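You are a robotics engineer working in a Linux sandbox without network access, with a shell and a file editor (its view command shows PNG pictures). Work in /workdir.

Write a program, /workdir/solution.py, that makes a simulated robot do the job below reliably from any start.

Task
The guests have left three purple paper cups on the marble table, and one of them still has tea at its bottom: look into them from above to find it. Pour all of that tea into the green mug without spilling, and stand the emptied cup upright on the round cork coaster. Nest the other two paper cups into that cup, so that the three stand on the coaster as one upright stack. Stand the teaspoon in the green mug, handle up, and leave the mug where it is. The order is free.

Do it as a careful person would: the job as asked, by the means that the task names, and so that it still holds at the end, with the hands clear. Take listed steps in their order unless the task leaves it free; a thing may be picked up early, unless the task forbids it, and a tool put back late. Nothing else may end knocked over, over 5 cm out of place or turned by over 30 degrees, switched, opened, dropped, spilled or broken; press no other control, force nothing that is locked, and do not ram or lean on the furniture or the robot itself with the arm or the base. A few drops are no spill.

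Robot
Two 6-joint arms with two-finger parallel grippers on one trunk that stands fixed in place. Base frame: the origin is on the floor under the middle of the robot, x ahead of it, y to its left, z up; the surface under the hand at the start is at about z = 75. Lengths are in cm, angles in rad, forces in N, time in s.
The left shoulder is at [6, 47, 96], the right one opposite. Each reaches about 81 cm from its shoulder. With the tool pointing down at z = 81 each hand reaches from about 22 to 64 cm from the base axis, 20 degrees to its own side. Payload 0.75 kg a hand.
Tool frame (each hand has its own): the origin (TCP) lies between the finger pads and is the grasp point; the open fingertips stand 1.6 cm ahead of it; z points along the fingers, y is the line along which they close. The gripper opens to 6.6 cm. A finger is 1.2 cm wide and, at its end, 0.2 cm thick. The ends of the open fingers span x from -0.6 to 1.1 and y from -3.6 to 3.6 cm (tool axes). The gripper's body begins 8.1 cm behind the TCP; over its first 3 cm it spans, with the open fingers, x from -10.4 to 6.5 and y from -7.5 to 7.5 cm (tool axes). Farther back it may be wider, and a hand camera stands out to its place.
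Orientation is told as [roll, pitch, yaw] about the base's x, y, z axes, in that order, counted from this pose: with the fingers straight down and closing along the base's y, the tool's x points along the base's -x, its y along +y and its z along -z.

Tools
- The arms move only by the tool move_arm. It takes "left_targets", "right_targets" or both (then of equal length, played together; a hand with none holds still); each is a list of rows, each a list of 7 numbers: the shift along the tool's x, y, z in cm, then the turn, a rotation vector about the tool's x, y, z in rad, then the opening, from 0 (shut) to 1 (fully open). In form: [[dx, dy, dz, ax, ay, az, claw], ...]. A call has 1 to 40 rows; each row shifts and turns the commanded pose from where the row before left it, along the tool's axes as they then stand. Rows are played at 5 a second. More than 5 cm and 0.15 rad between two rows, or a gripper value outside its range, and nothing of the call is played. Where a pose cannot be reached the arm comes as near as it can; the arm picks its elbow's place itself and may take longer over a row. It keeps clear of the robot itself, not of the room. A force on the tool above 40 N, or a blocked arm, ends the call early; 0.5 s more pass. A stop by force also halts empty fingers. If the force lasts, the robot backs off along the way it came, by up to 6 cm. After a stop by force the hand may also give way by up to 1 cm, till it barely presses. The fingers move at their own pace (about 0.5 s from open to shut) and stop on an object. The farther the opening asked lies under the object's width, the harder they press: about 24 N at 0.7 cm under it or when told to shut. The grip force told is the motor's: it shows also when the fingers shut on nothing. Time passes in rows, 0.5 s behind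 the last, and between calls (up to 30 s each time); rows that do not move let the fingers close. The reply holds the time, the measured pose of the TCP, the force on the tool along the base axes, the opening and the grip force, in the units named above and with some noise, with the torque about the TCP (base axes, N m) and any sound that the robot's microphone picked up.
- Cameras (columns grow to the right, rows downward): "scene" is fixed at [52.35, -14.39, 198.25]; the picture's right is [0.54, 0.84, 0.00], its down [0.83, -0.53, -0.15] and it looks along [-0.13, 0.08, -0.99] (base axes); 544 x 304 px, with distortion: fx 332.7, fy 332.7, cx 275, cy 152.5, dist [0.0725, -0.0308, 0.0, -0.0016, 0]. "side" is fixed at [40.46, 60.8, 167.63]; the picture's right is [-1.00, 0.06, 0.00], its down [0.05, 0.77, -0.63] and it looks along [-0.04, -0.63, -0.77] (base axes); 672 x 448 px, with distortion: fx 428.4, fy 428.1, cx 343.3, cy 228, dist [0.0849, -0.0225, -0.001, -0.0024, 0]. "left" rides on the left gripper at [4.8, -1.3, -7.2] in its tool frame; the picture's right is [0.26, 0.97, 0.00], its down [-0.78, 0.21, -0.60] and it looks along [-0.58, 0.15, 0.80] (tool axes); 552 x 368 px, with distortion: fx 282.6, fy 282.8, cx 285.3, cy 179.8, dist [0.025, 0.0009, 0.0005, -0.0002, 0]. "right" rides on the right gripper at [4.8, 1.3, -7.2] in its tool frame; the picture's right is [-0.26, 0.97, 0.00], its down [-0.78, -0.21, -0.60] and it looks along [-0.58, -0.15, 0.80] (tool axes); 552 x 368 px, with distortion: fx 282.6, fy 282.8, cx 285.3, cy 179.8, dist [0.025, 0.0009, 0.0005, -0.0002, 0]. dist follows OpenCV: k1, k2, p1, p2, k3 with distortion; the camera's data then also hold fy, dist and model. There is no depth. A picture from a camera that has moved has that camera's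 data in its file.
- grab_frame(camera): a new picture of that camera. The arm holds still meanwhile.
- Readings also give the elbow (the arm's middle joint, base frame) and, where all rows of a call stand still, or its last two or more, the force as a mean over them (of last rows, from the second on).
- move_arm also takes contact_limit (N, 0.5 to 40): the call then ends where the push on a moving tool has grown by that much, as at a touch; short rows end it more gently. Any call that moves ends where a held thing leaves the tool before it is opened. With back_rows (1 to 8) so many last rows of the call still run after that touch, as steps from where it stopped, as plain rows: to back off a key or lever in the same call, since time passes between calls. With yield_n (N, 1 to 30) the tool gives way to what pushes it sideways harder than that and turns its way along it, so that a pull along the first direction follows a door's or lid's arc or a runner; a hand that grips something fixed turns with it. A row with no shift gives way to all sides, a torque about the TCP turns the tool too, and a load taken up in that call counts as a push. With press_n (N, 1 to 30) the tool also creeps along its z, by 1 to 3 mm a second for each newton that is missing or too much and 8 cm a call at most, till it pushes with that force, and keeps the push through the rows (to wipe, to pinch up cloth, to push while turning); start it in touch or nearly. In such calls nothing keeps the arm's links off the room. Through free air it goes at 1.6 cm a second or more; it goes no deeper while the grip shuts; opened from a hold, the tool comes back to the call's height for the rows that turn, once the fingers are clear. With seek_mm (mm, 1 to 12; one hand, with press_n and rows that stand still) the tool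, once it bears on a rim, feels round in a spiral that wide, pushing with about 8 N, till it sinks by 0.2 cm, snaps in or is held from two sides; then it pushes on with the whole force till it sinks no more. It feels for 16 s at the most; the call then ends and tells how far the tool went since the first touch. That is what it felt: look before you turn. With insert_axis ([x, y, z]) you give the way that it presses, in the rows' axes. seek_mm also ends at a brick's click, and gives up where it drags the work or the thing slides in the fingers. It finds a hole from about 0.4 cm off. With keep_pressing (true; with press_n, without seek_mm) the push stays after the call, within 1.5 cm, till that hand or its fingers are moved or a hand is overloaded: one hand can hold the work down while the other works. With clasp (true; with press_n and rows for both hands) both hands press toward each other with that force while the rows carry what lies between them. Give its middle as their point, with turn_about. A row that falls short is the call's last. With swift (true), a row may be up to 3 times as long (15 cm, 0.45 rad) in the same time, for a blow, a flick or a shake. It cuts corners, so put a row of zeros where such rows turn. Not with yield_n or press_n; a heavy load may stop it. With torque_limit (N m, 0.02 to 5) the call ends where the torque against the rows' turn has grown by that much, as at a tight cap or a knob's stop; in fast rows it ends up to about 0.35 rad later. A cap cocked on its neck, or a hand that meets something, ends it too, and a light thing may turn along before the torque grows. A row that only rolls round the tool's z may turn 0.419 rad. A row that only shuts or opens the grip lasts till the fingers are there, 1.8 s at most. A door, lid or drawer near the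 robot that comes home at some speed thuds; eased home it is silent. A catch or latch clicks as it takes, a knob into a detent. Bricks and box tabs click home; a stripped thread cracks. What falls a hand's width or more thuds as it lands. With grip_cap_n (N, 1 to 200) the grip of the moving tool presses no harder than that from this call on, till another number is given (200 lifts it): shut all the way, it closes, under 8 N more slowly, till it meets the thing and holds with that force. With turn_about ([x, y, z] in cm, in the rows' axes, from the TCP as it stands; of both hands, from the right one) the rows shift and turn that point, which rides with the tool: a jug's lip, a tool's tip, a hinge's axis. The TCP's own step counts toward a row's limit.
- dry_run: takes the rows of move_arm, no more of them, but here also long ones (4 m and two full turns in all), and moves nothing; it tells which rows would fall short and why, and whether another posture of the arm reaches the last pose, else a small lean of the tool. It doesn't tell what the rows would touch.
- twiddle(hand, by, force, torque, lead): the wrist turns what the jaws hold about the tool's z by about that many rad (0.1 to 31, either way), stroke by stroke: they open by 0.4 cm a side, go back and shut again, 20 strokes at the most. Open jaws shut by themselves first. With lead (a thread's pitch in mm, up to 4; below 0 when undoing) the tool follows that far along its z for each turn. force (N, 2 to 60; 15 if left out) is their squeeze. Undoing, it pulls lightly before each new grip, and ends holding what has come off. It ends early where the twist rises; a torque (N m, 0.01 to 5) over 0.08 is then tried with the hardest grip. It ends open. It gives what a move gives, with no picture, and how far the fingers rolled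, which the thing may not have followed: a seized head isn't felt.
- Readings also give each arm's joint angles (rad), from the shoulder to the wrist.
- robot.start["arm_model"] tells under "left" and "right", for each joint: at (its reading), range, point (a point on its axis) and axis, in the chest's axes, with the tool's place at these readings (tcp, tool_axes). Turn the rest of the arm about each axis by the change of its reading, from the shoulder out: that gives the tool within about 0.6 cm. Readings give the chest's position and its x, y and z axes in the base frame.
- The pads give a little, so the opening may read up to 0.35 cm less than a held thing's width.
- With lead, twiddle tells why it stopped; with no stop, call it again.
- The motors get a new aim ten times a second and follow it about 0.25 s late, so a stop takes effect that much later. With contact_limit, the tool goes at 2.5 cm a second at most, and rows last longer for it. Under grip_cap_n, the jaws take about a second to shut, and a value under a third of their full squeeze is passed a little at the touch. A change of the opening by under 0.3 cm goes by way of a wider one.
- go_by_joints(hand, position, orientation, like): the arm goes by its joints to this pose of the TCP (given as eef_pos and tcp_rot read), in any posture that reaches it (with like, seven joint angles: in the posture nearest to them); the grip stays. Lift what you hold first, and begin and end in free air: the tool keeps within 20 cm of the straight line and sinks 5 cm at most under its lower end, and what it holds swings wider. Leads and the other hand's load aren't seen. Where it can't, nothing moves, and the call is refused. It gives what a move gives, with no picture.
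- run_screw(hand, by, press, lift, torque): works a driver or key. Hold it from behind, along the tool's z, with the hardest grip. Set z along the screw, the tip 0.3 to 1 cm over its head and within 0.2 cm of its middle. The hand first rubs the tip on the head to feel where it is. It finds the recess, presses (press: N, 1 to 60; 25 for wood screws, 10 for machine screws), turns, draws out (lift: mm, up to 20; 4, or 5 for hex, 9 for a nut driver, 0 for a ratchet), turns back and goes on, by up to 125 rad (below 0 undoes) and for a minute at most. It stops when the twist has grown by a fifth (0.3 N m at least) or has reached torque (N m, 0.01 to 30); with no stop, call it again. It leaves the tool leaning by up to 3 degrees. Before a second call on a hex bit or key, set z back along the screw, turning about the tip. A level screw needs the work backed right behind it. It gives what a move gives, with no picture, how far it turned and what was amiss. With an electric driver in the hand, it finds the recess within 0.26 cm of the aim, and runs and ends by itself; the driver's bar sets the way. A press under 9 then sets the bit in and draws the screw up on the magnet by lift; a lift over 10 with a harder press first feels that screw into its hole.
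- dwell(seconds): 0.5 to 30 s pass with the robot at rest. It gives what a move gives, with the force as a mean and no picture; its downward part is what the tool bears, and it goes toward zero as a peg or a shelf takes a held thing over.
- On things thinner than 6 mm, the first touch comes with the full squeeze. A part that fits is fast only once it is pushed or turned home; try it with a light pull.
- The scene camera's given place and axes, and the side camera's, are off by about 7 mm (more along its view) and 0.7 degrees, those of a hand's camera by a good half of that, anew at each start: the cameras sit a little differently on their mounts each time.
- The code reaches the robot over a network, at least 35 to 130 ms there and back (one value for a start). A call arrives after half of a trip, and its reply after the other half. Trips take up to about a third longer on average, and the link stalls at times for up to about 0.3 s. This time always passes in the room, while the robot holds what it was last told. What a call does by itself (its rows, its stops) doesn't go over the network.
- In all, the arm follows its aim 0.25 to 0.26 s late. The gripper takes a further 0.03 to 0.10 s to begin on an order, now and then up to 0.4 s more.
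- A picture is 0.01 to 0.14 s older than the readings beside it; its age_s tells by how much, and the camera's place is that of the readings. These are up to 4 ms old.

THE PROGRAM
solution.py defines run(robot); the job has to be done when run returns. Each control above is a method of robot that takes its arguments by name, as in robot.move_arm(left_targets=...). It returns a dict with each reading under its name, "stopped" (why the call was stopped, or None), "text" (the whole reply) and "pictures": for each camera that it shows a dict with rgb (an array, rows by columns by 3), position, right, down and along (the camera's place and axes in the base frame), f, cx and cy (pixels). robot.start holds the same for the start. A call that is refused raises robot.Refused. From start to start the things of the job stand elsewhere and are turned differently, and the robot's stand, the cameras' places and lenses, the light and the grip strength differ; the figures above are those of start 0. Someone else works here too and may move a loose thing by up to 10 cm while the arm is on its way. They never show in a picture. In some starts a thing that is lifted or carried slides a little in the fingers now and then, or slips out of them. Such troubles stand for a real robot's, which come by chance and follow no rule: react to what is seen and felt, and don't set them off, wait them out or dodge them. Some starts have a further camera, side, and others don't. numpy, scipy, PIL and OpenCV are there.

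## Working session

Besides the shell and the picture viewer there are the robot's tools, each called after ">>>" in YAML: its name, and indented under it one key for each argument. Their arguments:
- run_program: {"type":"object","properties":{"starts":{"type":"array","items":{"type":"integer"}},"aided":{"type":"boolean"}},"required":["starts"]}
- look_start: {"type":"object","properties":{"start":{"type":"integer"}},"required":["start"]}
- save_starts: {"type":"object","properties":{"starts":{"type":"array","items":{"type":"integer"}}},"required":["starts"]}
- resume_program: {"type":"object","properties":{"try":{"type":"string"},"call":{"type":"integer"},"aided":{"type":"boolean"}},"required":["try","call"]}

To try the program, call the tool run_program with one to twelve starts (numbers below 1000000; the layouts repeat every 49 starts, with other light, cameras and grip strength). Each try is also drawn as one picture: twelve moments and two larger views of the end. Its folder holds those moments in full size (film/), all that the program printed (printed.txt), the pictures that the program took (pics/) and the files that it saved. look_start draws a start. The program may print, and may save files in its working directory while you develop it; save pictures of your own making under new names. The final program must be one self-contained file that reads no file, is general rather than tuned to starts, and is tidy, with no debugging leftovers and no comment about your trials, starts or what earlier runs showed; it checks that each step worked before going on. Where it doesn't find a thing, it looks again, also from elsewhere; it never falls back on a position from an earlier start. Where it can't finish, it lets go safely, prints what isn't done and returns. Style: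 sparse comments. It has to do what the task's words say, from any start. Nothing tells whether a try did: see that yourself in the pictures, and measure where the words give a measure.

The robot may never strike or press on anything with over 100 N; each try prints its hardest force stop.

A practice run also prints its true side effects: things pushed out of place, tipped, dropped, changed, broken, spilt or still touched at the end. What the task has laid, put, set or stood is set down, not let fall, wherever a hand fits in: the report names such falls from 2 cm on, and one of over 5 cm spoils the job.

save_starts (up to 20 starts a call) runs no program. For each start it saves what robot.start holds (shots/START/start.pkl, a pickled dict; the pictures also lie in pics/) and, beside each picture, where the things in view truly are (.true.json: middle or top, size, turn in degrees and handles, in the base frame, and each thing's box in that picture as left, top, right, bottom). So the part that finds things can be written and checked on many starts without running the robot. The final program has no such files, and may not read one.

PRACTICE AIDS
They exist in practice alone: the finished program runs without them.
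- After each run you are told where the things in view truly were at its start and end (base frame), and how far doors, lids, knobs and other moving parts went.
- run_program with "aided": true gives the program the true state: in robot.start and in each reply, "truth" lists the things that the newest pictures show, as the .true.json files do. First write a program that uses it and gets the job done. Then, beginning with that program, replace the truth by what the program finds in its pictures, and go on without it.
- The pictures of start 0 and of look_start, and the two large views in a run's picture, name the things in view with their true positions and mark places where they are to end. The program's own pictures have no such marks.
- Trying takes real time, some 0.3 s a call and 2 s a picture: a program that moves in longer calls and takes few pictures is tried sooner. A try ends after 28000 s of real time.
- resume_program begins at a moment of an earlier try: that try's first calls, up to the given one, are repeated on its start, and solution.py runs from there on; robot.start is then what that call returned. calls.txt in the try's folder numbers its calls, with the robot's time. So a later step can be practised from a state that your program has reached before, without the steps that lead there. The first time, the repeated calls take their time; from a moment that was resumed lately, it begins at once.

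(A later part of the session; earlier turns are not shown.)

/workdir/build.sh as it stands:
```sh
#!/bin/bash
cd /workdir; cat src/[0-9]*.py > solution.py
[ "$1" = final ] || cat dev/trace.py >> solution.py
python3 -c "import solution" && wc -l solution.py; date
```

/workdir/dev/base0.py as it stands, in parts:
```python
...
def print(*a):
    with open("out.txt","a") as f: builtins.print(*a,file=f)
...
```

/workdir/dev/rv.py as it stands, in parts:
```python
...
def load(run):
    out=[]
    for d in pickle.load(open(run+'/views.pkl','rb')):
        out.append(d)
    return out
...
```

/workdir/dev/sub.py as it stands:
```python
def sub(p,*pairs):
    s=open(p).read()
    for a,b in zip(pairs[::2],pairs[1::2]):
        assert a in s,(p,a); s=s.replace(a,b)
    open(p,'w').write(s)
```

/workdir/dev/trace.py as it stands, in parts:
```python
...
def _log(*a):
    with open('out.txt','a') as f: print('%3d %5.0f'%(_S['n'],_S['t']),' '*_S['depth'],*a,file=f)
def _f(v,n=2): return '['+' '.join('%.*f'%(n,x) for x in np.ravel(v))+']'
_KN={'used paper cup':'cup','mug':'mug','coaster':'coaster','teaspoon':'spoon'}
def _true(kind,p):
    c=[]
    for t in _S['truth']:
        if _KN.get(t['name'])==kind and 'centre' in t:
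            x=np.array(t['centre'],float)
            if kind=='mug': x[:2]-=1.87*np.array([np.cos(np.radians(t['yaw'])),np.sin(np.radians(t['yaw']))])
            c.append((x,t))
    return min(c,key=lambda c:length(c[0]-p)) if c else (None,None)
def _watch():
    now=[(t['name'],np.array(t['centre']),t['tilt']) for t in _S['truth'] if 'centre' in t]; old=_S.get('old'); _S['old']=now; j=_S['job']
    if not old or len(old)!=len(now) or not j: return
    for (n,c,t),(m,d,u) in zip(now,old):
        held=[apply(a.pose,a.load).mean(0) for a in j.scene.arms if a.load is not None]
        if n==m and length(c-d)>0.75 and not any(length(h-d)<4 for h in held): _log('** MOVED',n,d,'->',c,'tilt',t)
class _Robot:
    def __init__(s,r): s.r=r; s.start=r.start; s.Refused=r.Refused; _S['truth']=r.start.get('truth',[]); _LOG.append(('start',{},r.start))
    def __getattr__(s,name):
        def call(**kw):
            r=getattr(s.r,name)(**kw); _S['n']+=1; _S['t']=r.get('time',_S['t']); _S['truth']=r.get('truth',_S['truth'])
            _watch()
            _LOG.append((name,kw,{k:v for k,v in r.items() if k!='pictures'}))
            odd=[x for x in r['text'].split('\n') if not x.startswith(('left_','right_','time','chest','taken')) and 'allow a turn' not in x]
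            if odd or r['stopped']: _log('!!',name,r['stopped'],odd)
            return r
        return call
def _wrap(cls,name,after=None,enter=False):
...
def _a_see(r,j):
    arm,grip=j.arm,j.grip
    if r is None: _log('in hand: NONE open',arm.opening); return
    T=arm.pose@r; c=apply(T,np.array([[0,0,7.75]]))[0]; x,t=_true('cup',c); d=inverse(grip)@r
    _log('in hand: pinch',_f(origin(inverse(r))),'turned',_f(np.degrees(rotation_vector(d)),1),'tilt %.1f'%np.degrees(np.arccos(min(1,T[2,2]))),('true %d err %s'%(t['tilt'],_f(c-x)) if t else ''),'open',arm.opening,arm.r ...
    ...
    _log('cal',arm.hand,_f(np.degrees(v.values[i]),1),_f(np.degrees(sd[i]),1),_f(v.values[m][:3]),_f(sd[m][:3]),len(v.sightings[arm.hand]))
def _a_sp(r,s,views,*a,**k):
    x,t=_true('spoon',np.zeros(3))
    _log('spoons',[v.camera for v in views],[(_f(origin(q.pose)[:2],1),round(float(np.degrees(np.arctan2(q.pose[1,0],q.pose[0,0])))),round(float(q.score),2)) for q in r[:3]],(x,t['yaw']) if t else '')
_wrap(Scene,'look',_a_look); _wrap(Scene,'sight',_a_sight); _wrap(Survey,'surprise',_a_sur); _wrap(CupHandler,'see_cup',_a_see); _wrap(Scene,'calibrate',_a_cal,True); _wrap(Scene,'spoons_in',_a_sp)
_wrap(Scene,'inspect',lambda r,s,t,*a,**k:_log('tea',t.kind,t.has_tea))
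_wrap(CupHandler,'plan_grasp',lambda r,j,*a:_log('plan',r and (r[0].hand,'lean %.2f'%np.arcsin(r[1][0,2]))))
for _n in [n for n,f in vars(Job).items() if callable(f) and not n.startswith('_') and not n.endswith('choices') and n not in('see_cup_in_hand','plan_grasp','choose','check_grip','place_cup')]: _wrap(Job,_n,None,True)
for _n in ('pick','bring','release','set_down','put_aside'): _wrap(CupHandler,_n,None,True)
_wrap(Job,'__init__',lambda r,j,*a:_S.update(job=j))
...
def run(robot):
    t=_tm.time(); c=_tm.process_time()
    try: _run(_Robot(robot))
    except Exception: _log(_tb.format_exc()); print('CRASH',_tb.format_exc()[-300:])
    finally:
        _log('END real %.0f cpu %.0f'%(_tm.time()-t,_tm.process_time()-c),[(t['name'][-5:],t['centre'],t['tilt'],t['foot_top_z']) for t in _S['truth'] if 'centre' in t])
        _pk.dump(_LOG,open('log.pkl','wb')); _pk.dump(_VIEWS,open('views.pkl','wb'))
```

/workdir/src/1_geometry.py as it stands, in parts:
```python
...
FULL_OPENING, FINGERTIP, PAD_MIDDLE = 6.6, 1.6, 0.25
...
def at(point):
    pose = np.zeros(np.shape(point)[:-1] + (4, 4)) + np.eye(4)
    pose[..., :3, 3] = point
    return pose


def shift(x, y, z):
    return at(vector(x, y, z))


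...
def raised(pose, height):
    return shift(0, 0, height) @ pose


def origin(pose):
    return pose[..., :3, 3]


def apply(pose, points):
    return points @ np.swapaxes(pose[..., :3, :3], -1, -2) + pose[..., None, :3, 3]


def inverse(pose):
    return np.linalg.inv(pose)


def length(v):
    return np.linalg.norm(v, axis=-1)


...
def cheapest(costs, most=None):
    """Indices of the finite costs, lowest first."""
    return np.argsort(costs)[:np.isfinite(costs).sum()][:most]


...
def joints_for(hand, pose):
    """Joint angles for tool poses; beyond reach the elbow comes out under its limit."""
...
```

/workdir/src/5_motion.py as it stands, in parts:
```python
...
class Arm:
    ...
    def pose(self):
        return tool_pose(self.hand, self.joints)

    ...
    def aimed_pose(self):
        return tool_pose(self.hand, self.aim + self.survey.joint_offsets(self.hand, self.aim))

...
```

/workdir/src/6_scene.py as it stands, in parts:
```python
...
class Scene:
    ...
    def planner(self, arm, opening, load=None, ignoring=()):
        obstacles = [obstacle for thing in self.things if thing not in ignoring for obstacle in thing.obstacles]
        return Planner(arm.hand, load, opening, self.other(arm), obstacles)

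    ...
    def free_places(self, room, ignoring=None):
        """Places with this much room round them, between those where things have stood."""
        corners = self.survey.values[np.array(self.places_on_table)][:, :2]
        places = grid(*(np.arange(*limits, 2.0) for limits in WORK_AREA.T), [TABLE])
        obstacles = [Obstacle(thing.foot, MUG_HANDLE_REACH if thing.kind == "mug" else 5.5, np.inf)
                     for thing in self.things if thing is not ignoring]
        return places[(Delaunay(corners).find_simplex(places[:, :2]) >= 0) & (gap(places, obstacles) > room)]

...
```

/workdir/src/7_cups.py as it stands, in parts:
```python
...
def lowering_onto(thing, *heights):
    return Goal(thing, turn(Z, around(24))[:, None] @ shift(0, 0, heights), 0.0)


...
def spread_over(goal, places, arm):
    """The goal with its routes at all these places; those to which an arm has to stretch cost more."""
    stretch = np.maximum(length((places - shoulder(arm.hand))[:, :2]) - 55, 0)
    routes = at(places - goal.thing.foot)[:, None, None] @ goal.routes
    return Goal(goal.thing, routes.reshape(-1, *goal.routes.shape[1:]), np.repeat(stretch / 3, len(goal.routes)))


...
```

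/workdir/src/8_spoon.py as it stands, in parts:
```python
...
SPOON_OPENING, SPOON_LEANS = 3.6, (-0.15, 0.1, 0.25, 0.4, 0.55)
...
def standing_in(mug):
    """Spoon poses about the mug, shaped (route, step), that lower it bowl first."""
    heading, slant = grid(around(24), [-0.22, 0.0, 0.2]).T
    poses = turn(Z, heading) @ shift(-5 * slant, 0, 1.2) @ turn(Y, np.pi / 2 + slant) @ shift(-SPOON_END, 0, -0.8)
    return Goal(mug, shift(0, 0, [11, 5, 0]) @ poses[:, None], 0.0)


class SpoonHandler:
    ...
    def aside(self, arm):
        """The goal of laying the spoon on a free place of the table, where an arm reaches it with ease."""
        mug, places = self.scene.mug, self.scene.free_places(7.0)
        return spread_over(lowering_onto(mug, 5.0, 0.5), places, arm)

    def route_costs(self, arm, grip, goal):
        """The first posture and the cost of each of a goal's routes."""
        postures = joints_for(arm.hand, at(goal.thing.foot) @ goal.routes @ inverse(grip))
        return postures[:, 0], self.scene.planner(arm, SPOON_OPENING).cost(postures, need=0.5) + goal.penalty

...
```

```bash
cd /workdir && cat src/8_spoon.py src/9_job.py; cat dev/fake.py dev/rv.py dev/sub.py
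```

```text
# ---------------------------------------------------------------- handling the spoon

SPOON_OPENING, SPOON_LEANS = 3.6, (-0.15, 0.1, 0.25, 0.4, 0.55)


def spoon_grip(lean, flip):
    """The spoon's pose in the tool's axes when the fingertips, on the table, hold the end of its handle."""
    tips = shift(-3.6, 0, 0.6 * abs(np.sin(lean))) @ turn(Y, -lean) @ turn(Z, flip) @ turn(X, np.pi)
    return inverse(tips @ shift(0, 0, -FINGERTIP))


def standing_in(mug):
    """Spoon poses about the mug, shaped (route, step), that lower it bowl first."""
    heading, slant = grid(around(24), [-0.22, 0.0, 0.2]).T
    poses = turn(Z, heading) @ shift(-5 * slant, 0, 1.2) @ turn(Y, np.pi / 2 + slant) @ shift(-SPOON_END, 0, -0.8)
    return Goal(mug, shift(0, 0, [11, 5, 0]) @ poses[:, None], 0.0)


class SpoonHandler:
    """Finds the spoon, takes it by its handle and stands it in the mug."""

    def __init__(self, scene):
        self.scene = scene
        self.arm = self.grip = None

    def spoons_in(self, view, near=None):
        bodies = (thing.body + margin for thing in self.scene.things for margin in circle(1.5, 0, 4))
        return SpoonFinder(view.without(bodies), near).spoons()

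    def find_near(self, place):
        """The spoon's pose if two close views agree on it, else None."""
        scene, earlier = self.scene, None
        for _ in range(4):
            arm = scene.arms_by_distance(place)[0]
            scene.park(scene.other(arm), scene.mug.ring)
            view = scene.look_at(arm, place, [24, 28, 33], [0.1, 0.3])
            spoon = self.spoons_in(view, place)[0] if view else None
            if not spoon or spoon.score < 0.28:
                return None
            if earlier and apart(spoon.pose, earlier.pose, SPOON_POINTS) < 2 and spoon.score + earlier.score > 0.7:
                return midway(spoon.pose, earlier.pose)
            earlier, place = spoon, origin(spoon.pose)
        return None

    def find(self):
        """Look closely at the likeliest places, then at the whole table."""
        scene = self.scene
        for arm in scene.arms:
            scene.park(arm, scene.mug.ring)
        guesses = [spoon for camera in scene.fixed_cameras for spoon in self.spoons_in(scene.look(camera))[:2]]
        for place in [origin(spoon.pose) for spoon in sorted(guesses, key=lambda spoon: -spoon.score)] + list(SWEEP):
            pose = self.find_near(place)
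            if pose is not None:
                return pose
        scene.mug.has_spoon = None
        raise Setback("the teaspoon is not found")

    def aside(self, arm):
        """The goal of laying the spoon on a free place of the table, where an arm reaches it with ease."""
        mug, places = self.scene.mug, self.scene.free_places(7.0)
        return spread_over(lowering_onto(mug, 5.0, 0.5), places, arm)

    def route_costs(self, arm, grip, goal):
        """The first posture and the cost of each of a goal's routes."""
        postures = joints_for(arm.hand, at(goal.thing.foot) @ goal.routes @ inverse(grip))
        return postures[:, 0], self.scene.planner(arm, SPOON_OPENING).cost(postures, need=0.5) + goal.penalty

    def plan_grasp(self, spoon, goal):
        """The arm and grip that suit both the spoon's place and its goal, or None."""
        grasps, costs = [], []
        for arm, lean, flip in product(self.scene.arms, SPOON_LEANS, (0, np.pi)):
            grip = spoon_grip(lean, flip)
            postures = joints_for(arm.hand, raised(spoon @ inverse(grip), [[6, 0.5]]))
            cost = self.scene.planner(arm, SPOON_OPENING).cost(postures, need=0.5)[0]
            if np.isfinite(cost):
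                grasps.append((arm, grip))
                costs.append(cost + lean ** 2 + self.route_costs(arm, grip, goal)[1].min(initial=np.inf))
        return next((grasps[i] for i in cheapest(np.array(costs))), None)

    def handle_seen(self, arm, spoon):
        """The spoon's pose, made good by a look between the fingers."""
        found = SpoonFinder(self.scene.look(arm.hand), origin(spoon), 12).handle_near(spoon)
        if found.score < 0.3:
            raise Setback("the teaspoon is no longer where it was")
        return found.pose

    def check_grip(self):
        if not 0.15 < self.arm.opening < 1.3:
            raise Setback("the teaspoon's handle is not in the fingers")

    def pick(self, *goals):
        """Take the spoon with a grip that suits the first goal that can be reached."""
        scene, spoon = self.scene, self.find()
        scene.refresh()
        plan = next(filter(None, (self.plan_grasp(spoon, goal) for goal in goals)), None)
        if plan is None:
            raise Setback("the teaspoon is out of reach")
        arm, grip = plan
        scene.park(scene.other(arm), scene.mug.ring)
        scene.travel(arm, joints_for(arm.hand, raised(spoon @ inverse(grip), 6)), SPOON_OPENING)
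        for height in (2.5, 1.0):
            pose = raised(spoon @ inverse(grip), height)
            arm.move_straight(pose, 4)
            arm.settle(pose, 0.25)
            spoon = self.handle_seen(arm, spoon)
        arm.feel_down((spoon @ inverse(grip))[Z, 3])
        arm.set_opening(0.0, rows=6)
        self.arm, self.grip, arm.load = arm, grip, apply(grip, SPOON_POINTS)
        self.check_grip()
        arm.rise(3.0)
        self.check_grip()

    def bring(self, goal):
        """Carry the spoon to the beginning of one of a goal's routes and give that route; None if out of reach."""
        scene, arm = self.scene, self.arm
        for _ in range(5):
            scene.refresh()
            postures, cost = self.route_costs(arm, self.grip, goal)
            if not np.isfinite(cost).any():
                return None
            best = np.argmin(cost + 0.3 * length(postures - arm.joints))
            scene.travel(arm, postures[best], 0.0, speed=12)
            self.check_grip()
            if scene.confirm(goal.thing, arm) < 0.7:
                return at(goal.thing.foot) @ goal.routes[best]
        raise Setback(f"the {goal.thing.kind} does not stay where it is seen")

    def put(self, goal):
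        """Take the spoon to a goal and let go of it; False if out of reach."""
        arm, route = self.arm, self.bring(goal)
        if route is None:
            return False
        for pose in route @ inverse(self.grip):
            arm.move_straight(pose, 4)
            arm.settle(pose, 0.3, origin(self.grip @ shift(SPOON_END, 0, 0)))
        self.release()
        arm.move_straight(raised(arm.pose @ shift(0, 0, -4), 2), 3)
        arm.rise(4.0)
        return True

    def release(self):
        arm, self.arm = self.arm, None
        arm.load = self.scene.mug.has_spoon = None
        arm.set_opening(SPOON_OPENING, rows=8)

    def stand_in_mug(self):
        """Stand the spoon in the mug, or pass it on by way of the table."""
        goal = standing_in(self.scene.mug)
        aside = self.aside(self.scene.arms_by_distance(goal.thing.foot)[0])
        if self.arm is None:
            self.pick(goal, aside)
        if not (self.put(goal) or self.put(aside)):
            raise Setback("no place for the teaspoon is within reach")

    def recover(self):
        try:
            self.check_grip()
            self.arm.rise(11.0)
        except Setback:
            self.release()


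# ---------------------------------------------------------------- the job

MOST_STEPS, MOST_SETBACKS, ON_COASTER = 30, 5, 1.9


class Job:
    def __init__(self, robot):
        self.scene = Scene(robot)
        self.cups, self.spoon = CupHandler(self.scene), SpoonHandler(self.scene)
        self.uncalibrated = list(self.scene.arms)
        self.tea_cup = None

    def calibrate(self):
        self.scene.calibrate(self.uncalibrated[0])
        self.scene.park(self.uncalibrated.pop(0))

    def find_tea(self):
        for cup in self.scene.cups:
            self.scene.inspect(cup)
        with_tea = [cup for cup in self.scene.cups if cup.has_tea]
        if len(with_tea) != 1:
            raise Setback(f"{len(with_tea)} cups seem to hold tea")
        self.tea_cup = with_tea[0]

    def pour(self):
        scene, cups, mug = self.scene, self.cups, self.scene.mug
        route = cups.fetch(self.tea_cup, pouring_into(mug))
        for step, spin in enumerate(POUR[:, 3]):
            cups.move_to(at(mug.foot) @ route[step], 4.0, spin, 0.7 if step else 0.35)
            cups.check_grip()
            if step == 1 and scene.confirm(mug, cups.arm) > 1.0:
                raise Setback("the mug has been moved")
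        scene.readings.update(scene.robot.dwell(seconds=4))
        self.tea_cup.has_tea = None
        cups.back_off()

    def stand_on_coaster(self):
        cup, coaster = self.tea_cup, self.scene.coaster
        route = self.cups.fetch(cup, standing_on(coaster, cup.stacked + COASTER_HEIGHT))
        self.cups.set_down(at(coaster.foot) @ route[-1])
        self.scene.look_again()

    def on_coaster(self):
        cup, coaster, things = self.tea_cup, self.scene.coaster, self.scene.things
        return cup in things and coaster in things and length((cup.foot - coaster.foot)[:2]) < ON_COASTER

    def check_pour(self):
        self.scene.inspect(self.scene.mug)
        self.scene.inspect(self.tea_cup)

    def nest_one(self):
        scene, cups, stack = self.scene, self.cups, self.tea_cup
        cup = cups.cup or min((cup for cup in scene.cups if cup is not stack), key=lambda cup: length(cup.foot - stack.foot))
        route = cups.fetch(cup, lowering_onto(stack, CUP_HEIGHT + 2, CUP_HEIGHT + 1, 11, 6, 2.5))
        cups.move_to(at(stack.foot) @ route[1])
        cups.check_grip()
        if scene.confirm(stack, cups.arm) > 0.7:
            raise Setback("the stack has been moved")
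        for pose in route[2:-1]:
            cups.move_to(at(stack.foot) @ pose)
        fingertips = apply(inverse(cups.grip), grid([-0.7, 0.7], [0], [FINGERTIP]))
        height = max(CUP_HEIGHT - fingertips[:, Z].min() + 0.2, 2.0)
        cups.move_to(at(stack.foot + height * UP) @ turn(Z, heading_of(route[0])), 2.0, within=0.35)
        cups.release(scene.lost)

    def find_lost(self):
        """A missing cup is in the stack if that has grown; else it is searched for like the other things."""
        scene, stack = self.scene, self.tea_cup
        cups = [thing for thing in scene.lost if thing.kind == "cup"]
        if cups and stack in scene.things:
            base = TABLE + COASTER_HEIGHT * self.on_coaster()
            stack.stands_at(np.r_[stack.foot[:2], base + stack.stacked + 1.0], 1.5, 1.5)
            scene.inspect(stack)
            if stack.foot[Z] - base > stack.stacked + 0.7:
                stack.count, stack.stacked = stack.count + 1, stack.foot[Z] - base
                scene.lost.remove(cups[-1])
        if scene.lost:
            scene.find_lost()

    def next_cup_step(self):
        cup, held = self.tea_cup, self.cups.cup
        if self.scene.lost:
            return self.find_lost
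        if self.uncalibrated:
            return self.calibrate
        if cup is None:
            return self.find_tea
        if cup.has_tea:
            return self.pour
        if held in (cup, None) and not self.on_coaster():
            return self.stand_on_coaster
        if cup.has_tea is None:
            return self.check_pour
        return self.nest_one if cup.count < 3 else None

    def check_spoon(self):
        self.scene.inspect(self.scene.mug)

    def next_spoon_step(self):
        mug = self.scene.mug
        if mug.has_spoon or not mug.has_tea:
            return None
        if mug in self.scene.lost:
            return self.find_lost
        return self.check_spoon if mug.has_spoon is None else self.spoon.stand_in_mug

    def take_stock(self):
        """Get the arms clear, see what they still hold and look at the table anew."""
        if self.cups.cup:
            self.cups.recover()
        if self.spoon.arm:
            self.spoon.recover()
        for arm in self.scene.arms:
            if arm.load is None and arm.pose[Z, 3] < TABLE + 22:
                arm.set_opening(max(arm.opening, 2.5), rows=5)
                arm.rise(6.0)
            self.scene.park(arm)
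        if self.scene.things:
            self.scene.look_again()

    def let_go(self):
        with suppress(Setback):
            self.take_stock()
        with suppress(Setback):
            if self.cups.cup:
                self.cups.put_aside(self.cups.arm)
            if self.spoon.arm:
                self.spoon.put(self.spoon.aside(self.spoon.arm))
            self.take_stock()

    def work_through(self, next_step, step=None):
        """Take step after step till none is left; after too many setbacks, put down what is held."""
        setbacks = 0
        for _ in range(MOST_STEPS):
            step = step or next_step()
            if step is None:
                return
            try:
                step()
                step = None
            except Setback as setback:
                print("Setback:", setback)
                step, setbacks = self.take_stock, setbacks + 1
                if setbacks > MOST_SETBACKS:
                    break
        self.let_go()

    def not_done(self):
        cup, mug = self.tea_cup, self.scene.mug
        parts = {"pouring the tea into the mug": cup and cup.has_tea is False and mug.has_tea,
                 "standing the emptied cup on the coaster": self.on_coaster(),
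                 "nesting the other two cups": cup and cup.count == 3,
                 "standing the teaspoon in the mug": mug.has_spoon}
        return [part for part, done in parts.items() if not done]


def run(robot):
    job = Job(robot)
    job.work_through(job.next_cup_step, job.take_stock)
    job.work_through(job.next_spoon_step)
    if not job.not_done():
        job.work_through(job.next_cup_step, job.take_stock)
    print("Not done: " + "; ".join(job.not_done()) if job.not_done() else "All done.")
import sys,pickle,json,glob,types,time,traceback; sys.path.insert(0,'/workdir')
import numpy as np
S=types.ModuleType('S'); exec(compile(''.join(open(f).read() for f in sorted(glob.glob('/workdir/src/[0-9]*.py'))),'/workdir/solution.py','exec'),S.__dict__)
globals().update({k:v for k,v in S.__dict__.items() if not k.startswith('__')})
def layout(i):
    L={'cup':[]}; seen=set()
    for f in glob.glob(f'/workdir/shots/{i}/pics/*.true.json'):
        j=json.load(open(f)); j=j['things'] if isinstance(j,dict) else j
        for t in j:
            if 'centre' not in t: continue
            c=np.array(t['centre'],float); key=(t['name'],tuple(c))
            if key in seen: continue
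            seen.add(key); a=np.radians(t['yaw']); c[2]=75
            if t['name']=='used paper cup': L['cup'].append(c)
            elif t['name']=='mug': L['mug']=c-1.87*np.array([np.cos(a),np.sin(a),0])
            elif t['name']=='coaster': L['coaster']=c
            elif t['name']=='teaspoon': L['spoon']=at(c)@turn(Z,a)
    L.setdefault('coaster',np.array([30,40,75.])); L['cup'].sort(key=lambda c:length(c-L['mug']))
    return L
def jiggle(L,seed):
    rng=np.random.default_rng(seed); P=L['cup']+[L['mug'],L['coaster'],L['spoon'][:3,3]]
    L['spoon'][:3,:3]=turn(Z,rng.uniform(0,7))[:3,:3]
    for p in P:
        for _ in range(50):
            a=rng.uniform(0,7); q=p+rng.uniform(3,10)*np.array([np.cos(a),np.sin(a),0])
            if q[0]>26 and min(length((q-o)[:2]) for o in P if o is not p)>12.5 and 23<min(length((q-shoulder(h))[:2]) for h in SIDE)<66: p[:]=q; break
class Fake:
    class Refused(Exception): pass
    def __init__(s,i):
        s.start=pickle.load(open(f'/workdir/shots/{i}/start.pkl','rb')); s.r={k:v for k,v in s.start.items() if k!='pictures'}
        s.cmd={h:read_pose(s.r,h) for h in SIDE}; s.t=0; s.n=0; s.qs=[]
    def move_arm(s,**kw):
        s.n+=1
        for h in SIDE:
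            rows=kw.get(h+'_targets')
            if rows is None: continue
            assert len(rows)<=40
            for r in np.array(rows):
                assert length(r[:3])<=5 and length(r[3:6])<=0.15,r
                s.cmd[h]=s.cmd[h]@nudge(r[:6]); s.t+=0.2; s.qs.append(joints_for(h,s.cmd[h]))
            s.t+=0.6
            s.r[h+'_eef_pos']=origin(s.cmd[h]); s.r[h+'_tcp_rot']=Rotation.from_matrix((s.cmd[h]@turn(Y,np.pi))[:3,:3]).as_euler('xyz')
            s.r[h+'_opening']=max(r[6]*6.6,0.5); s.r[h+'_gripper_force']=25
        s.r['stopped']=None; s.r['text']=''; s.r['time']=s.t
        return dict(s.r)
    def dwell(s,seconds): s.t+=seconds; return dict(s.r)
def stub(L):
    def find(s):
        for t,p in zip(list(s.lost),L['cup']+[L['mug'],L['coaster']]): t.stands_at(p); s.things.append(t); s.lost.remove(t)
        s.places_on_table=[t.mark for t in s.things]
    Scene.find_lost=find; Scene.look=lambda s,c:types.SimpleNamespace(camera=c); Scene.sight_all=lambda s,v:None
    def sight(s,v,t,**k):
        if s.survey.doubt[t.mark[2]]>1: t.stands_at(t.foot+0.6*UP)
        return True
    Scene.sight=sight
    Scene.confirm=lambda s,*a,**k:0.0; SpoonHandler.spoons_in=lambda s,*a,**k:[Spoon(L['spoon'],1)]; SpoonHandler.handle_seen=lambda s,a,p:p
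    def rel(s):
        P=s.arm.pose@s.grip; L['in']=P[2,3]>78; L['spoon']=at(np.r_[P[:2,3],75])@turn(Z,heading_of(P)); PL.append('sp:'+s.arm.hand[0]+'%.0f'%(10*np.arcsin(s.grip[2,0]))); _rel(s)
    SpoonHandler.release=rel; S.shows_handle_in_tea=lambda *a:bool(L.get('in',False))
    n=[0]
    def tea(v,k,foot):
        if k=='mug': return True
        if length(foot-L['cup'][0])<1 and not n[0]: n[0]=1; return True
        return False
    S.shows_tea=tea; CupHandler.see_cup=lambda j:j.grip; Arm.settle=lambda *a,**k:None; S.JOINT_FRICTION[:]=0
    Arm.feel_down=lambda a,h:a.move_straight(raised(a.pose,-1)); S.print=lambda *a:OUT.append(' '.join(map(str,a)))
_rel=SpoonHandler.release; OUT=[]
PL=[]
_pg=CupHandler.plan_grasp
def pg(s,cup,goal):
    r=_pg(s,cup,goal); PL.append(goal.thing.kind[:2]+':'+(r[0].hand[0]+'%.0f'%(10*abs(np.arcsin(r[1][0,2]))) if r else '-')); return r
CupHandler.plan_grasp=pg
if __name__=='__main__':
    for i in map(int,sys.argv[1:]):
        L=layout(i%100); PL.clear(); i<100 or jiggle(L,i); stub(L); r=Fake(i%100); t=time.time()
        try: OUT.clear(); run(r); res='|'.join(dict.fromkeys(OUT))
        except Setback as e: res=str(e)+' '+' '.join(x.name for x in traceback.extract_tb(e.__traceback__)[2:])
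        print(i,res,' '.join(PL),'sim %.0f calls %d cpu %.0f'%(r.t,r.n,time.time()-t),L['cup'][0][:2],L['mug'][:2].round())
import sys,pickle,glob; sys.path.insert(0,'/workdir')
import solution as S, numpy as np, cv2
from solution import *
def load(run):
    out=[]
    for d in pickle.load(open(run+'/views.pkl','rb')):
        out.append(d)
    return out
def mk(d):
    v=View.__new__(View); v.__dict__.update(d)
    v.rgb=cv2.imdecode(d['rgb'],1).astype(np.float32); v.blocked=cv2.imdecode(d['blocked'],0); v.channels={}
    return v
def img(v,gain=1.0,mask=True):
    im=np.clip(v.rgb*gain,0,255).astype(np.uint8)[...,::-1].copy()
    if mask:
        cs,_=cv2.findContours(v.blocked,cv2.RETR_LIST,cv2.CHAIN_APPROX_SIMPLE); cv2.drawContours(im,cs,-1,(255,128,0),1)
    return im
def dots(im,v,pts,col,r=1,s=1):
    for p in v.project(pts).reshape(-1,2):
        if abs(p).max()<5000: cv2.circle(im,(int(round((p[0]+.5)*s-.5)),int(round((p[1]+.5)*s-.5))),r,col,-1)
def label(im,t,y=14): cv2.putText(im,t,(3,y),0,0.45,(0,0,0),3); cv2.putText(im,t,(3,y),0,0.45,(0,255,255),1)
def sheet(ims,cols,name,scale=1):
    h=max(i.shape[0] for i in ims); w=max(i.shape[1] for i in ims); rows=-(-len(ims)//cols)
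    o=np.zeros((rows*h,cols*w,3),np.uint8)
    for k,i in enumerate(ims): o[k//cols*h:k//cols*h+i.shape[0],k%cols*w:k%cols*w+i.shape[1]]=i
    cv2.imwrite(name,cv2.resize(o,None,fx=scale,fy=scale,interpolation=cv2.INTER_AREA))
if __name__=='__main__':
    run=sys.argv[1]; ns=[int(x) for x in sys.argv[3:]]; ims=[]
    for d in load(run):
        if d['n'] in ns:
            v=mk(d); im=img(v,1.3)
            for k,f,b in d['things']: dots(im,v,f+circle(RINGS[k].radius+RINGS[k].bead,RINGS[k].height,24),(0,255,0))
            label(im,'%d %s %s'%(d['n'],d['camera'],d['why'][-2:])); ims.append(im)
    sheet(ims,min(3,len(ims)),sys.argv[2])
def sub(p,*pairs):
    s=open(p).read()
    for a,b in zip(pairs[::2],pairs[1::2]):
        assert a in s,(p,a); s=s.replace(a,b)
    open(p,'w').write(s)
```

```bash
cd /workdir && ls runs | tail -15 && python3 - <<'E'
import pickle,glob
f=sorted(glob.glob('runs/008*/log.pkl'))[0]
L=pickle.load(open(f,'rb'))
print(f,len(L))
for t in L[0][2]['truth']: print(t)
print()
for t in L[50][2].get('truth',[]): print(t)
print(L[50][0],L[50][2]['text'])
E
```

```text
007_start3
007_start4
007_start5
008_start10
008_start11
008_start12
008_start13
008_start14
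008_start2
008_start3
008_start4
008_start5
008_start7
008_start8
008_start9
runs/008_start11/log.pkl 154
{'name': 'used paper cup', 'centre': [29.9, 14.0, 82.7], 'size': [9.3, 9.3, 15.5], 'yaw': 148.0, 'tilt': 0, 'foot_top_z': [75.0, 90.5]}
{'name': 'mug', 'centre': [45.2, -3.4, 79.7], 'size': [11.6, 7.8, 9.5], 'yaw': -128.0, 'tilt': 0, 'foot_top_z': [75.0, 84.5], 'handles': [[41.9, -7.7, 80.5]]}
{'name': 'coaster', 'top': [34.8, 31.7, 75.6], 'size': [8.0, 8.0], 'yaw': 104.0}
{'name': 'used paper cup', 'centre': [51.8, 26.8, 82.7], 'size': [9.3, 9.3, 15.5], 'yaw': 46.0, 'tilt': 0, 'foot_top_z': [75.0, 90.5]}
{'name': 'used paper cup', 'centre': [43.6, 46.6, 82.7], 'size': [9.3, 9.3, 15.5], 'yaw': 118.0, 'tilt': 0, 'foot_top_z': [75.0, 90.5]}
{'name': 'teaspoon', 'centre': [28.0, -39.1, 75.7], 'size': [14.0, 2.9, 1.4], 'yaw': -71.0, 'tilt': 0, 'foot_top_z': [75.0, 76.4], 'handles': [[27.4, -37.3, 75.7]]}
{'name': 'mug green', 'top': [46.3, -2.0, 75.7], 'size': [5.1, 5.1], 'yaw': -128.0}
{'name': 'coaster', 'centre': [34.8, 31.7, 75.3], 'size': [10.0, 10.0, 0.6], 'yaw': 104.0, 'tilt': 0, 'foot_top_z': [75.0, 75.6]}

{'name': 'used paper cup', 'centre': [43.7, -12.3, 88.0], 'size': [9.3, 9.3, 15.5], 'yaw': 177.0, 'tilt': 50, 'foot_top_z': [78.4, 97.5]}
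{'name': 'mug', 'centre': [45.2, -3.4, 79.7], 'size': [11.6, 7.8, 9.5], 'yaw': -128.0, 'tilt': 0, 'foot_top_z': [75.0, 84.5], 'handles': [[41.9, -7.7, 80.5]]}
{'name': 'coaster', 'top': [34.8, 31.7, 75.6], 'size': [8.0, 8.0], 'yaw': 104.0}
{'name': 'used paper cup', 'centre': [51.8, 26.8, 82.7], 'size': [9.3, 9.3, 15.5], 'yaw': 46.0, 'tilt': 0, 'foot_top_z': [75.0, 90.5]}
{'name': 'cup near', 'top': [42.3, -17.3, 83.6], 'size': [4.1, 4.1], 'yaw': 177.0}
{'name': 'used paper cup', 'centre': [43.6, 46.6, 82.7], 'size': [9.3, 9.3, 15.5], 'yaw': 118.0, 'tilt': 0, 'foot_top_z': [75.0, 90.5]}
{'name': 'cup far', 'top': [51.8, 26.8, 75.9], 'size': [4.1, 4.1], 'yaw': 46.0}
{'name': 'teaspoon', 'centre': [28.0, -39.1, 75.7], 'size': [14.0, 2.9, 1.4], 'yaw': -71.0, 'tilt': 0, 'foot_top_z': [75.0, 76.4], 'handles': [[27.4, -37.3, 75.7]]}
move_arm time: 102.3
left_eef_pos: [43.27, -9.56, 95.3]
left_tcp_rot: [-0.791, -0.462, -0.407]
left_ft_force: [-13.0, 12.3, -1.5]
left_torque: [0.03, -0.14, 0.13]
left_opening: 0.12
left_gripper_force: 32.8
left_joint angles: [0.836, 0.803, 0.0, 0.925, 0.771, 0.834, -0.129]
left_elbow: [23.3, 27.87, 112.59]
right_eef_pos: [32.51, -45.6, 116.1]
right_tcp_rot: [-0.33, -0.421, 1.717]
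right_ft_force: [2.1, -0.7, 0.5]
right_torque: [-0.01, 0.0, -0.01]
right_opening: 6.6
right_gripper_force: 0.1
right_joint angles: [-0.326, -0.414, 0.0, 1.733, 0.515, 1.677, -1.88]
right_elbow: [-0.3, -44.9, 125.89]
left joints allow a turn about the tool's z of: [2.793, -3.142]
chest position: [0.01, -0.01, 96.0]
chest axes: [[1.0, 0.0, 0.0], [0.0, 1.0, 0.0], [0.0, 0.0, 1.0]]
```

```bash
cd /workdir && python3 - <<'E'
import sys; sys.path.insert(0,'dev')
from sub import sub
sub('dev/trace.py',
"if _KN.get(t['name'])==kind and 'centre' in t:","if _KN.get(t['name'])==kind and 'tilt' in t:",
'''    now=[(t['name'],np.array(t['centre']),t['tilt']) for t in _S['truth'] if 'centre' in t]; old=_S.get('old'); _S['old']=now; j=_S['job']
    if not old or len(old)!=len(now) or not j: return
    for (n,c,t),(m,d,u) in zip(now,old):
        held=[apply(a.pose,a.load).mean(0) for a in j.scene.arms if a.load is not None]
        if n==m and length(c-d)>0.75 and not any(length(h-d)<4 for h in held): _log('** MOVED',n,d,'->',c,'tilt',t)
''','''    now=[(t['name'],np.array(t['centre']),t['tilt']) for t in _S['truth'] if 'tilt' in t and t['name'] in _KN]; old=_S.get('old'); _S['old']=now; j=_S['job']
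    if not old or not j: return
    held=[apply(a.pose,a.load).mean(0) for a in j.scene.arms if a.load is not None]
    new=[x for x in now if not any(x[0]==o[0] and length(x[1]-o[1])<0.75 for o in old)]
    for m,d,u in old:
        if any(m==x[0] and length(x[1]-d)<0.75 for x in now) or any(length(h-d)<5 for h in held): continue
        c=[x for x in new if x[0]==m]
        if c: _log('** MOVED',m,d,'->',[(x[1],x[2]) for x in c],'tcp',[_f(origin(a.pose),0) for a in j.scene.arms])
''',
"s.start=r.start; s.Refused","s.start=_start(r.start); s.Refused",
"class _Robot:","""def _start(st):
    st=dict(st)
    if _NOSIDE(st): st['pictures']={k:v for k,v in st['pictures'].items() if k!='side'}
    _log('cameras',list(st['pictures'])); return st
_NOSIDE=lambda st:int(round(st['left_eef_pos'][0]*100))%2==0
class _Robot:""",
"    if r is None: _log('in hand: NONE open',arm.opening); return\n","",
'''def _a_sp(r,s,views,*a,**k):
    x,t=_true('spoon',np.zeros(3))
    _log('spoons',[v.camera for v in views],[(_f(origin(q.pose)[:2],1),round(float(np.degrees(np.arctan2(q.pose[1,0],q.pose[0,0])))),round(float(q.score),2)) for q in r[:3]],(x,t['yaw']) if t else '')
''','''def _sp(p): return (_f(origin(p)[:2],1),round(float(np.degrees(np.arctan2(p[1,0],p[0,0])))))
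def _tsp():
    x,t=_true('spoon',np.zeros(3)); return ('true',_f(x,1),t['yaw'],t['tilt'],t['foot_top_z']) if t else ''
def _a_sp(r,s,view,*a,**k):
    _log('spoons',view.camera,[(*_sp(q.pose),round(float(q.score),2)) for q in r[:3]],_tsp())
def _a_spg(r,s):
    P=s.arm.pose@s.grip; _log('spoon grip',s.arm.opening,'believed',_f(origin(P@shift(0,0,.7)),1),'tilt %.0f'%np.degrees(np.arcsin(-P[2,0])),_tsp())
_wrap(SpoonFinder,'handle_near',lambda r,s,p:_log('handle',_sp(p),'->',_sp(r.pose),'%.2f'%r.score,_tsp()))
_wrap(SpoonHandler,'check_grip',_a_spg)
_wrap(SpoonHandler,'plan_grasp',lambda r,s,*a:_log('spoon plan',r and (r[0].hand,'lean %.2f'%np.arcsin(r[1][2,0]))))
_wrap(Arm,'feel_down',lambda r,s,h:_log('feel_down want %.2f at %.2f aimed %.2f'%(h,s.pose[2,3],s.aimed_pose[2,3]),'F',_f(s.readings[s.hand+'_ft_force'],0)))
for _n in ('pick','find','find_near','bring','put','release','recover','stand_in_mug'): _wrap(SpoonHandler,_n,None,True)
''',
"_wrap(Scene,'spoons_in',_a_sp)","_wrap(SpoonHandler,'spoons_in',_a_sp)",
"_log('tea',t.kind,t.has_tea))","_log('inspect',t.kind,'tea',t.has_tea,'spoon',t.has_spoon,'foot',_f(t.foot,1),_tsp() if t.kind=='mug' else ''))",
"n not in('see_cup_in_hand','plan_grasp','choose','check_grip','place_cup')","n not in('on_coaster','next_cup_step','next_spoon_step','not_done')",
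"('pick','bring','release','set_down','put_aside')","('pick','bring','release','set_down','put_aside','recover')",
"for t in _S['truth'] if 'centre' in t])","for t in _S['truth'] if 'tilt' in t])",
)
E
./build.sh; python3 dev/fake.py 118
```

```text
1802 solution.py
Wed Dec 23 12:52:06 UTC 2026
118 Not done: standing the teaspoon in the mug mu:r5 cu:l0 cu:l0 sp:r-2 sp:l-2 sp:l-2 sp:l-2 sp:l-2 sp:l-2 sp:l-2 sp:l-2 sp:l-2 sp:l-2 sp:l-2 sp:l-2 sp:l-2 sp:l-2 sp:l-2 sim 968 calls 330 cpu 22 [37.35072525 13.56479608] [ 44. -13.]
```

```bash
cd /workdir && python3 - <<'E'
import sys; sys.path.insert(0,'dev')
from sub import sub
sub('src/8_spoon.py',
'''    def aside(self, arm):
        """The goal of laying the spoon on a free place of the table, where an arm reaches it with ease."""
        mug, places = self.scene.mug, self.scene.free_places(7.0)
        return spread_over(lowering_onto(mug, 5.0, 0.5), places, arm)

''','''    def aside(self, arm):
        """The goal of laying the spoon on a free place of the table, best so that an arm can take it on to the mug."""
        mug = self.scene.mug
        goal = spread_over(lowering_onto(mug, 5.0, 0.5), self.scene.free_places(7.0), arm)
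        onward = [self.grasp_costs(arm, grip, at(mug.foot) @ goal.routes[:, -1], need=1.5) for grip in SPOON_GRIPS
                  if np.isfinite(self.route_costs(arm, grip, standing_in(mug))[1]).any()]
        return goal._replace(penalty=goal.penalty + np.min(onward, 0, initial=20))

    def grasp_costs(self, arm, grips, spoons, need=0.5):
        postures = joints_for(arm.hand, raised((spoons @ inverse(grips))[:, None], [6, need]))
        return self.scene.planner(arm, SPOON_OPENING).cost(postures, need)

''',
'''        grasps, costs = [], []
        for arm, lean, flip in product(self.scene.arms, SPOON_LEANS, (0, np.pi)):
            grip = spoon_grip(lean, flip)
            postures = joints_for(arm.hand, raised(spoon @ inverse(grip), [[6, 0.5]]))
            cost = self.scene.planner(arm, SPOON_OPENING).cost(postures, need=0.5)[0]
            if np.isfinite(cost):
                grasps.append((arm, grip))
                costs.append(cost + lean ** 2 + self.route_costs(arm, grip, goal)[1].min(initial=np.inf))
        return next((grasps[i] for i in cheapest(np.array(costs))), None)
''','''        grasps = list(product(self.scene.arms, SPOON_GRIPS))
        costs = [self.grasp_costs(arm, grip[None], spoon)[0] + grip[Z, X] ** 2
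                 + self.route_costs(arm, grip, goal)[1].min(initial=np.inf) for arm, grip in grasps]
        return next((grasps[i] for i in cheapest(np.array(costs))), None)
''',
'''SPOON_OPENING, SPOON_LEANS = 3.6, (-0.15, 0.1, 0.25, 0.4, 0.55)


def spoon_grip''','''def spoon_grip''',
'''    return inverse(tips @ shift(0, 0, -FINGERTIP))

''','''    return inverse(tips @ shift(0, 0, -FINGERTIP))


SPOON_GRIPS = [spoon_grip(lean, flip) for lean, flip in product((-0.15, 0.1, 0.25, 0.4, 0.55), (0, np.pi))]
SPOON_OPENING = 3.6

''')
E
./build.sh; python3 dev/fake.py 118 0 1 2 3 114
```

```text
1805 solution.py
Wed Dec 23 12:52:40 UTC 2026
118 All done. mu:r5 cu:l0 cu:l0 sp:r-2 sp:l4 sim 373 calls 111 cpu 9 [37.35072525 13.56479608] [ 44. -13.]
0 All done. mu:r0 co:l0 cu:l0 cu:l2 sp:r4 sim 314 calls 102 cpu 6 [39.8 -1.3] [ 40. -20.]
1 All done. mu:l0 cu:l0 cu:l0 sp:r4 sim 303 calls 91 cpu 7 [38.3 18.8] [43. -1.]
2 All done. mu:l0 cu:l0 cu:l0 sp:r4 sim 303 calls 94 cpu 7 [31.3 15.8] [35.  3.]
3 All done. mu:l0 cu:l0 cu:l0 sp:r4 sim 300 calls 93 cpu 8 [32.7 16.2] [37.  1.]
114 Setback: no free place for the cup is within reach|All done. mu:r2 co:l0 cu:l0 cu:l0 sp:r4 sim 340 calls 106 cpu 11 [34.28478537  9.46118514] [ 28. -12.]
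```

>>> run_program:
  starts: [2,3,4,7,8,10]
  aided: true

```text
start 2: the program ran to its end; ended at 434 s after 225 calls; force stops 1, the hardest at 40 N; side effects: none; picture: runs/009_start2/film.png
truly, at the start (base frame, cm): used paper cup middle [31.3, 15.8, 82.7], turned -20.0 degrees; mug middle [36.0, 1.5, 79.7], turned -47.0 degrees; coaster top [34.1, 30.7, 75.6], turned 99.0 degrees; used paper cup middle [55.1, 31.1, 82.7], turned -1.0 degrees; used paper cup middle [42.2, 45.7, 82.7], turned 126.0 degrees; cup far top [55.1, 31.1, 75.9], turned -1.0 degrees; teaspoon middle [29.8, -45.3, 75.7], turned -100.0 degrees; mug green top [34.8, 2.8, 75.7], turned -47.0 degrees; coaster middle [34.1, 30.7, 75.3], turned 99.0 degrees
truly, at the end (base frame, cm): used paper cup middle [34.2, 30.3, 83.3], turned 12.0 degrees; mug middle [36.0, 1.5, 79.7], turned -47.0 degrees; coaster top [34.1, 30.7, 75.6], turned 99.0 degrees; used paper cup middle [34.2, 30.3, 85.2], turned 110.0 degrees; used paper cup middle [34.2, 30.3, 86.5], turned -16.0 degrees; cup right top [34.2, 30.3, 78.3], turned 110.0 degrees; teaspoon middle [34.0, 5.2, 82.3], turned -72.0 degrees; mug green top [34.8, 2.8, 75.7], turned -47.0 degrees; coaster middle [34.1, 30.7, 75.3], turned 99.0 degrees
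Setback: the right arm stopped early: stopped in row 2 (right hand): the force on the tool passed its limit at 40 N (the readings are from after the stop); the commanded pose is now the measured one
All done.

start 3: the program ran to its end; ended at 385 s after 204 calls; force stops 0; side effects: none; picture: runs/009_start3/film.png
truly, at the start (base frame, cm): used paper cup middle [32.7, 16.2, 82.7], turned -97.0 degrees; mug middle [35.6, 1.6, 79.7], turned 169.0 degrees; coaster top [44.6, 36.7, 75.6], turned -110.0 degrees; used paper cup middle [59.7, 28.1, 82.7], turned 101.0 degrees; cup near top [32.7, 16.2, 75.9], turned -97.0 degrees; used paper cup middle [40.4, 50.9, 82.7], turned 69.0 degrees; cup far top [59.7, 28.1, 75.9], turned 101.0 degrees; teaspoon middle [39.4, -40.9, 75.7], turned -45.0 degrees; mug green top [37.4, 1.3, 75.7], turned 169.0 degrees; coaster middle [44.6, 36.7, 75.3], turned -110.0 degrees
truly, at the end (base frame, cm): used paper cup middle [43.8, 36.4, 83.3], turned -68.0 degrees; mug middle [35.6, 1.6, 79.7], turned 169.0 degrees; coaster top [44.6, 36.7, 75.6], turned -110.0 degrees; used paper cup middle [43.8, 36.4, 84.7], turned 40.0 degrees; cup near top [43.8, 36.4, 76.5], turned -68.0 degrees; used paper cup middle [43.8, 36.4, 86.5], turned 101.0 degrees; cup right top [43.8, 36.4, 77.8], turned 40.0 degrees; teaspoon middle [36.7, 3.5, 82.2], turned -79.0 degrees; mug green top [37.4, 1.3, 75.7], turned 169.0 degrees; coaster middle [44.6, 36.7, 75.3], turned -110.0 degrees
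All done.

start 4: the program ran to its end; ended at 443 s after 243 calls; force stops 0; side effects: none; picture: runs/009_start4/film.png
truly, at the start (base frame, cm): used paper cup middle [37.0, 17.7, 82.7], turned 59.0 degrees; mug middle [36.6, -3.2, 79.7], turned -58.0 degrees; coaster top [32.2, 33.4, 75.6], turned -30.0 degrees; used paper cup middle [58.3, 25.0, 82.7], turned 144.0 degrees; used paper cup middle [38.7, 48.6, 82.7], turned -48.0 degrees; cup far top [58.3, 25.0, 75.9], turned 144.0 degrees; teaspoon middle [40.3, -32.6, 75.7], turned 121.0 degrees; mug green top [35.6, -1.7, 75.7], turned -58.0 degrees; coaster middle [32.2, 33.4, 75.3], turned -30.0 degrees
truly, at the end (base frame, cm): used paper cup middle [32.1, 33.6, 83.3], turned 95.0 degrees; mug middle [36.6, -3.2, 79.7], turned -58.0 degrees; coaster top [32.2, 33.4, 75.6], turned -30.0 degrees; used paper cup middle [32.1, 33.6, 84.7], turned -67.0 degrees; cup near top [32.1, 33.6, 76.5], turned 95.0 degrees; used paper cup middle [32.1, 33.6, 86.0], turned 113.0 degrees; cup right top [32.1, 33.6, 77.8], turned -67.0 degrees; teaspoon middle [37.9, -1.1, 82.2], turned -170.0 degrees; mug green top [35.6, -1.7, 75.7], turned -58.0 degrees; coaster middle [32.2, 33.4, 75.3], turned -30.0 degrees
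Setback: the right arm stopped early: stopped in row 11 (right hand): the held thing left the tool; the commanded pose is now the measured one
All done.

start 7: the program ran to its end; ended at 514 s after 292 calls; force stops 2, the hardest at 40 N; side effects: none; picture: runs/009_start7/film.png
truly, at the start (base frame, cm): used paper cup middle [40.9, -5.0, 82.7], turned 65.0 degrees; mug middle [29.2, -25.9, 79.7], turned -139.0 degrees; coaster top [30.4, 15.8, 75.6], turned 31.0 degrees; used paper cup middle [54.0, 11.2, 82.7], turned 115.0 degrees; used paper cup middle [49.4, 30.0, 82.7], turned 5.0 degrees; cup far top [54.0, 11.2, 75.9], turned 115.0 degrees; teaspoon middle [35.3, -54.6, 75.7], turned -48.0 degrees; mug green top [30.6, -24.7, 75.7], turned -139.0 degrees; coaster middle [30.4, 15.8, 75.3], turned 31.0 degrees
truly, at the end (base frame, cm): used paper cup middle [29.9, 15.8, 83.3], turned 78.0 degrees; mug middle [29.2, -25.9, 79.7], turned -139.0 degrees; coaster top [30.4, 15.8, 75.6], turned 31.0 degrees; used paper cup middle [29.9, 15.8, 84.9], turned -27.0 degrees; cup near top [29.9, 15.8, 76.5], turned 78.0 degrees; used paper cup middle [29.9, 15.8, 86.2], turned 99.0 degrees; cup right top [29.9, 15.9, 78.1], turned -27.0 degrees; teaspoon middle [29.3, -22.4, 82.3], turned -70.0 degrees; mug green top [30.6, -24.7, 75.7], turned -139.0 degrees
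Setback: the right arm stopped early: stopped in row 2 (right hand): the force on the tool passed its limit at 40 N (the readings are from after the stop); the commanded pose is now the measured one
Setback: the right arm stopped early: stopped in row 4 (right hand): the force on the tool passed its limit at 40 N (the readings are from after the stop); the commanded pose is now the measured one
All done.

start 8: the program ran to its end; ended at 1097 s after 508 calls; force stops 0; side effects: none; picture: runs/009_start8/film.png
truly, at the start (base frame, cm): used paper cup middle [42.3, 22.5, 82.7], turned -69.0 degrees; mug middle [49.6, -4.1, 79.7], turned -81.0 degrees; coaster top [51.6, 39.3, 75.6], turned -97.0 degrees; used paper cup middle [66.3, 28.1, 82.7], turned 149.0 degrees; cup near top [42.3, 22.5, 75.9], turned -69.0 degrees; used paper cup middle [54.7, 52.8, 82.7], turned 125.0 degrees; cup far top [66.3, 28.1, 75.9], turned 149.0 degrees; teaspoon middle [55.1, -42.2, 75.7], turned -52.0 degrees; mug green top [49.3, -2.3, 75.7], turned -81.0 degrees; coaster middle [51.6, 39.3, 75.3], turned -97.0 degrees
truly, at the end (base frame, cm): used paper cup middle [51.5, 39.4, 83.3], turned -35.0 degrees; mug middle [49.6, -4.1, 79.7], turned -81.0 degrees; coaster top [51.6, 39.3, 75.6], turned -97.0 degrees; used paper cup middle [51.5, 39.4, 84.7], turned 110.0 degrees; cup near top [51.5, 39.4, 76.5], turned -35.0 degrees; used paper cup middle [51.5, 39.4, 86.0], turned 164.0 degrees; cup right top [51.5, 39.4, 77.8], turned 110.0 degrees; teaspoon middle [48.9, 3.3, 81.2], turned 88.0 degrees; mug green top [49.3, -2.3, 75.7], turned -81.0 degrees
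Setback: the teaspoon is not found
Setback: the teaspoon is not found
Setback: the teaspoon is not found
Setback: the teaspoon is not found
Setback: the teaspoon is not found
Setback: the teaspoon is not found
Not done: standing the teaspoon in the mug

start 10: the program ran to its end; ended at 411 s after 242 calls; force stops 0; side effects: none; picture: runs/009_start10/film.png
truly, at the start (base frame, cm): used paper cup middle [44.8, 2.2, 82.7], turned -62.0 degrees; mug middle [38.5, -19.3, 79.7], turned -22.0 degrees; coaster top [45.8, 20.7, 75.6], turned -173.0 degrees; used paper cup middle [63.6, 22.2, 82.7], turned -85.0 degrees; used paper cup middle [47.4, 41.3, 82.7], turned 17.0 degrees; cup far top [63.6, 22.2, 75.9], turned -85.0 degrees; teaspoon middle [43.0, -46.1, 75.7], turned 128.0 degrees; mug green top [36.8, -18.6, 75.7], turned -22.0 degrees; coaster middle [45.8, 20.7, 75.3], turned -173.0 degrees
truly, at the end (base frame, cm): used paper cup middle [45.2, 20.4, 83.3], turned -41.0 degrees; mug middle [38.5, -19.3, 79.7], turned -22.0 degrees; coaster top [45.8, 20.7, 75.6], turned -173.0 degrees; used paper cup middle [45.2, 20.4, 85.0], turned -99.0 degrees; cup near top [45.2, 20.4, 76.5], turned -41.0 degrees; used paper cup middle [45.2, 20.4, 86.3], turned -9.0 degrees; cup far top [45.2, 20.4, 78.2], turned -99.0 degrees; teaspoon middle [38.4, -20.5, 82.3], turned 135.0 degrees; mug green top [36.8, -18.6, 75.7], turned -22.0 degrees
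All done.
```

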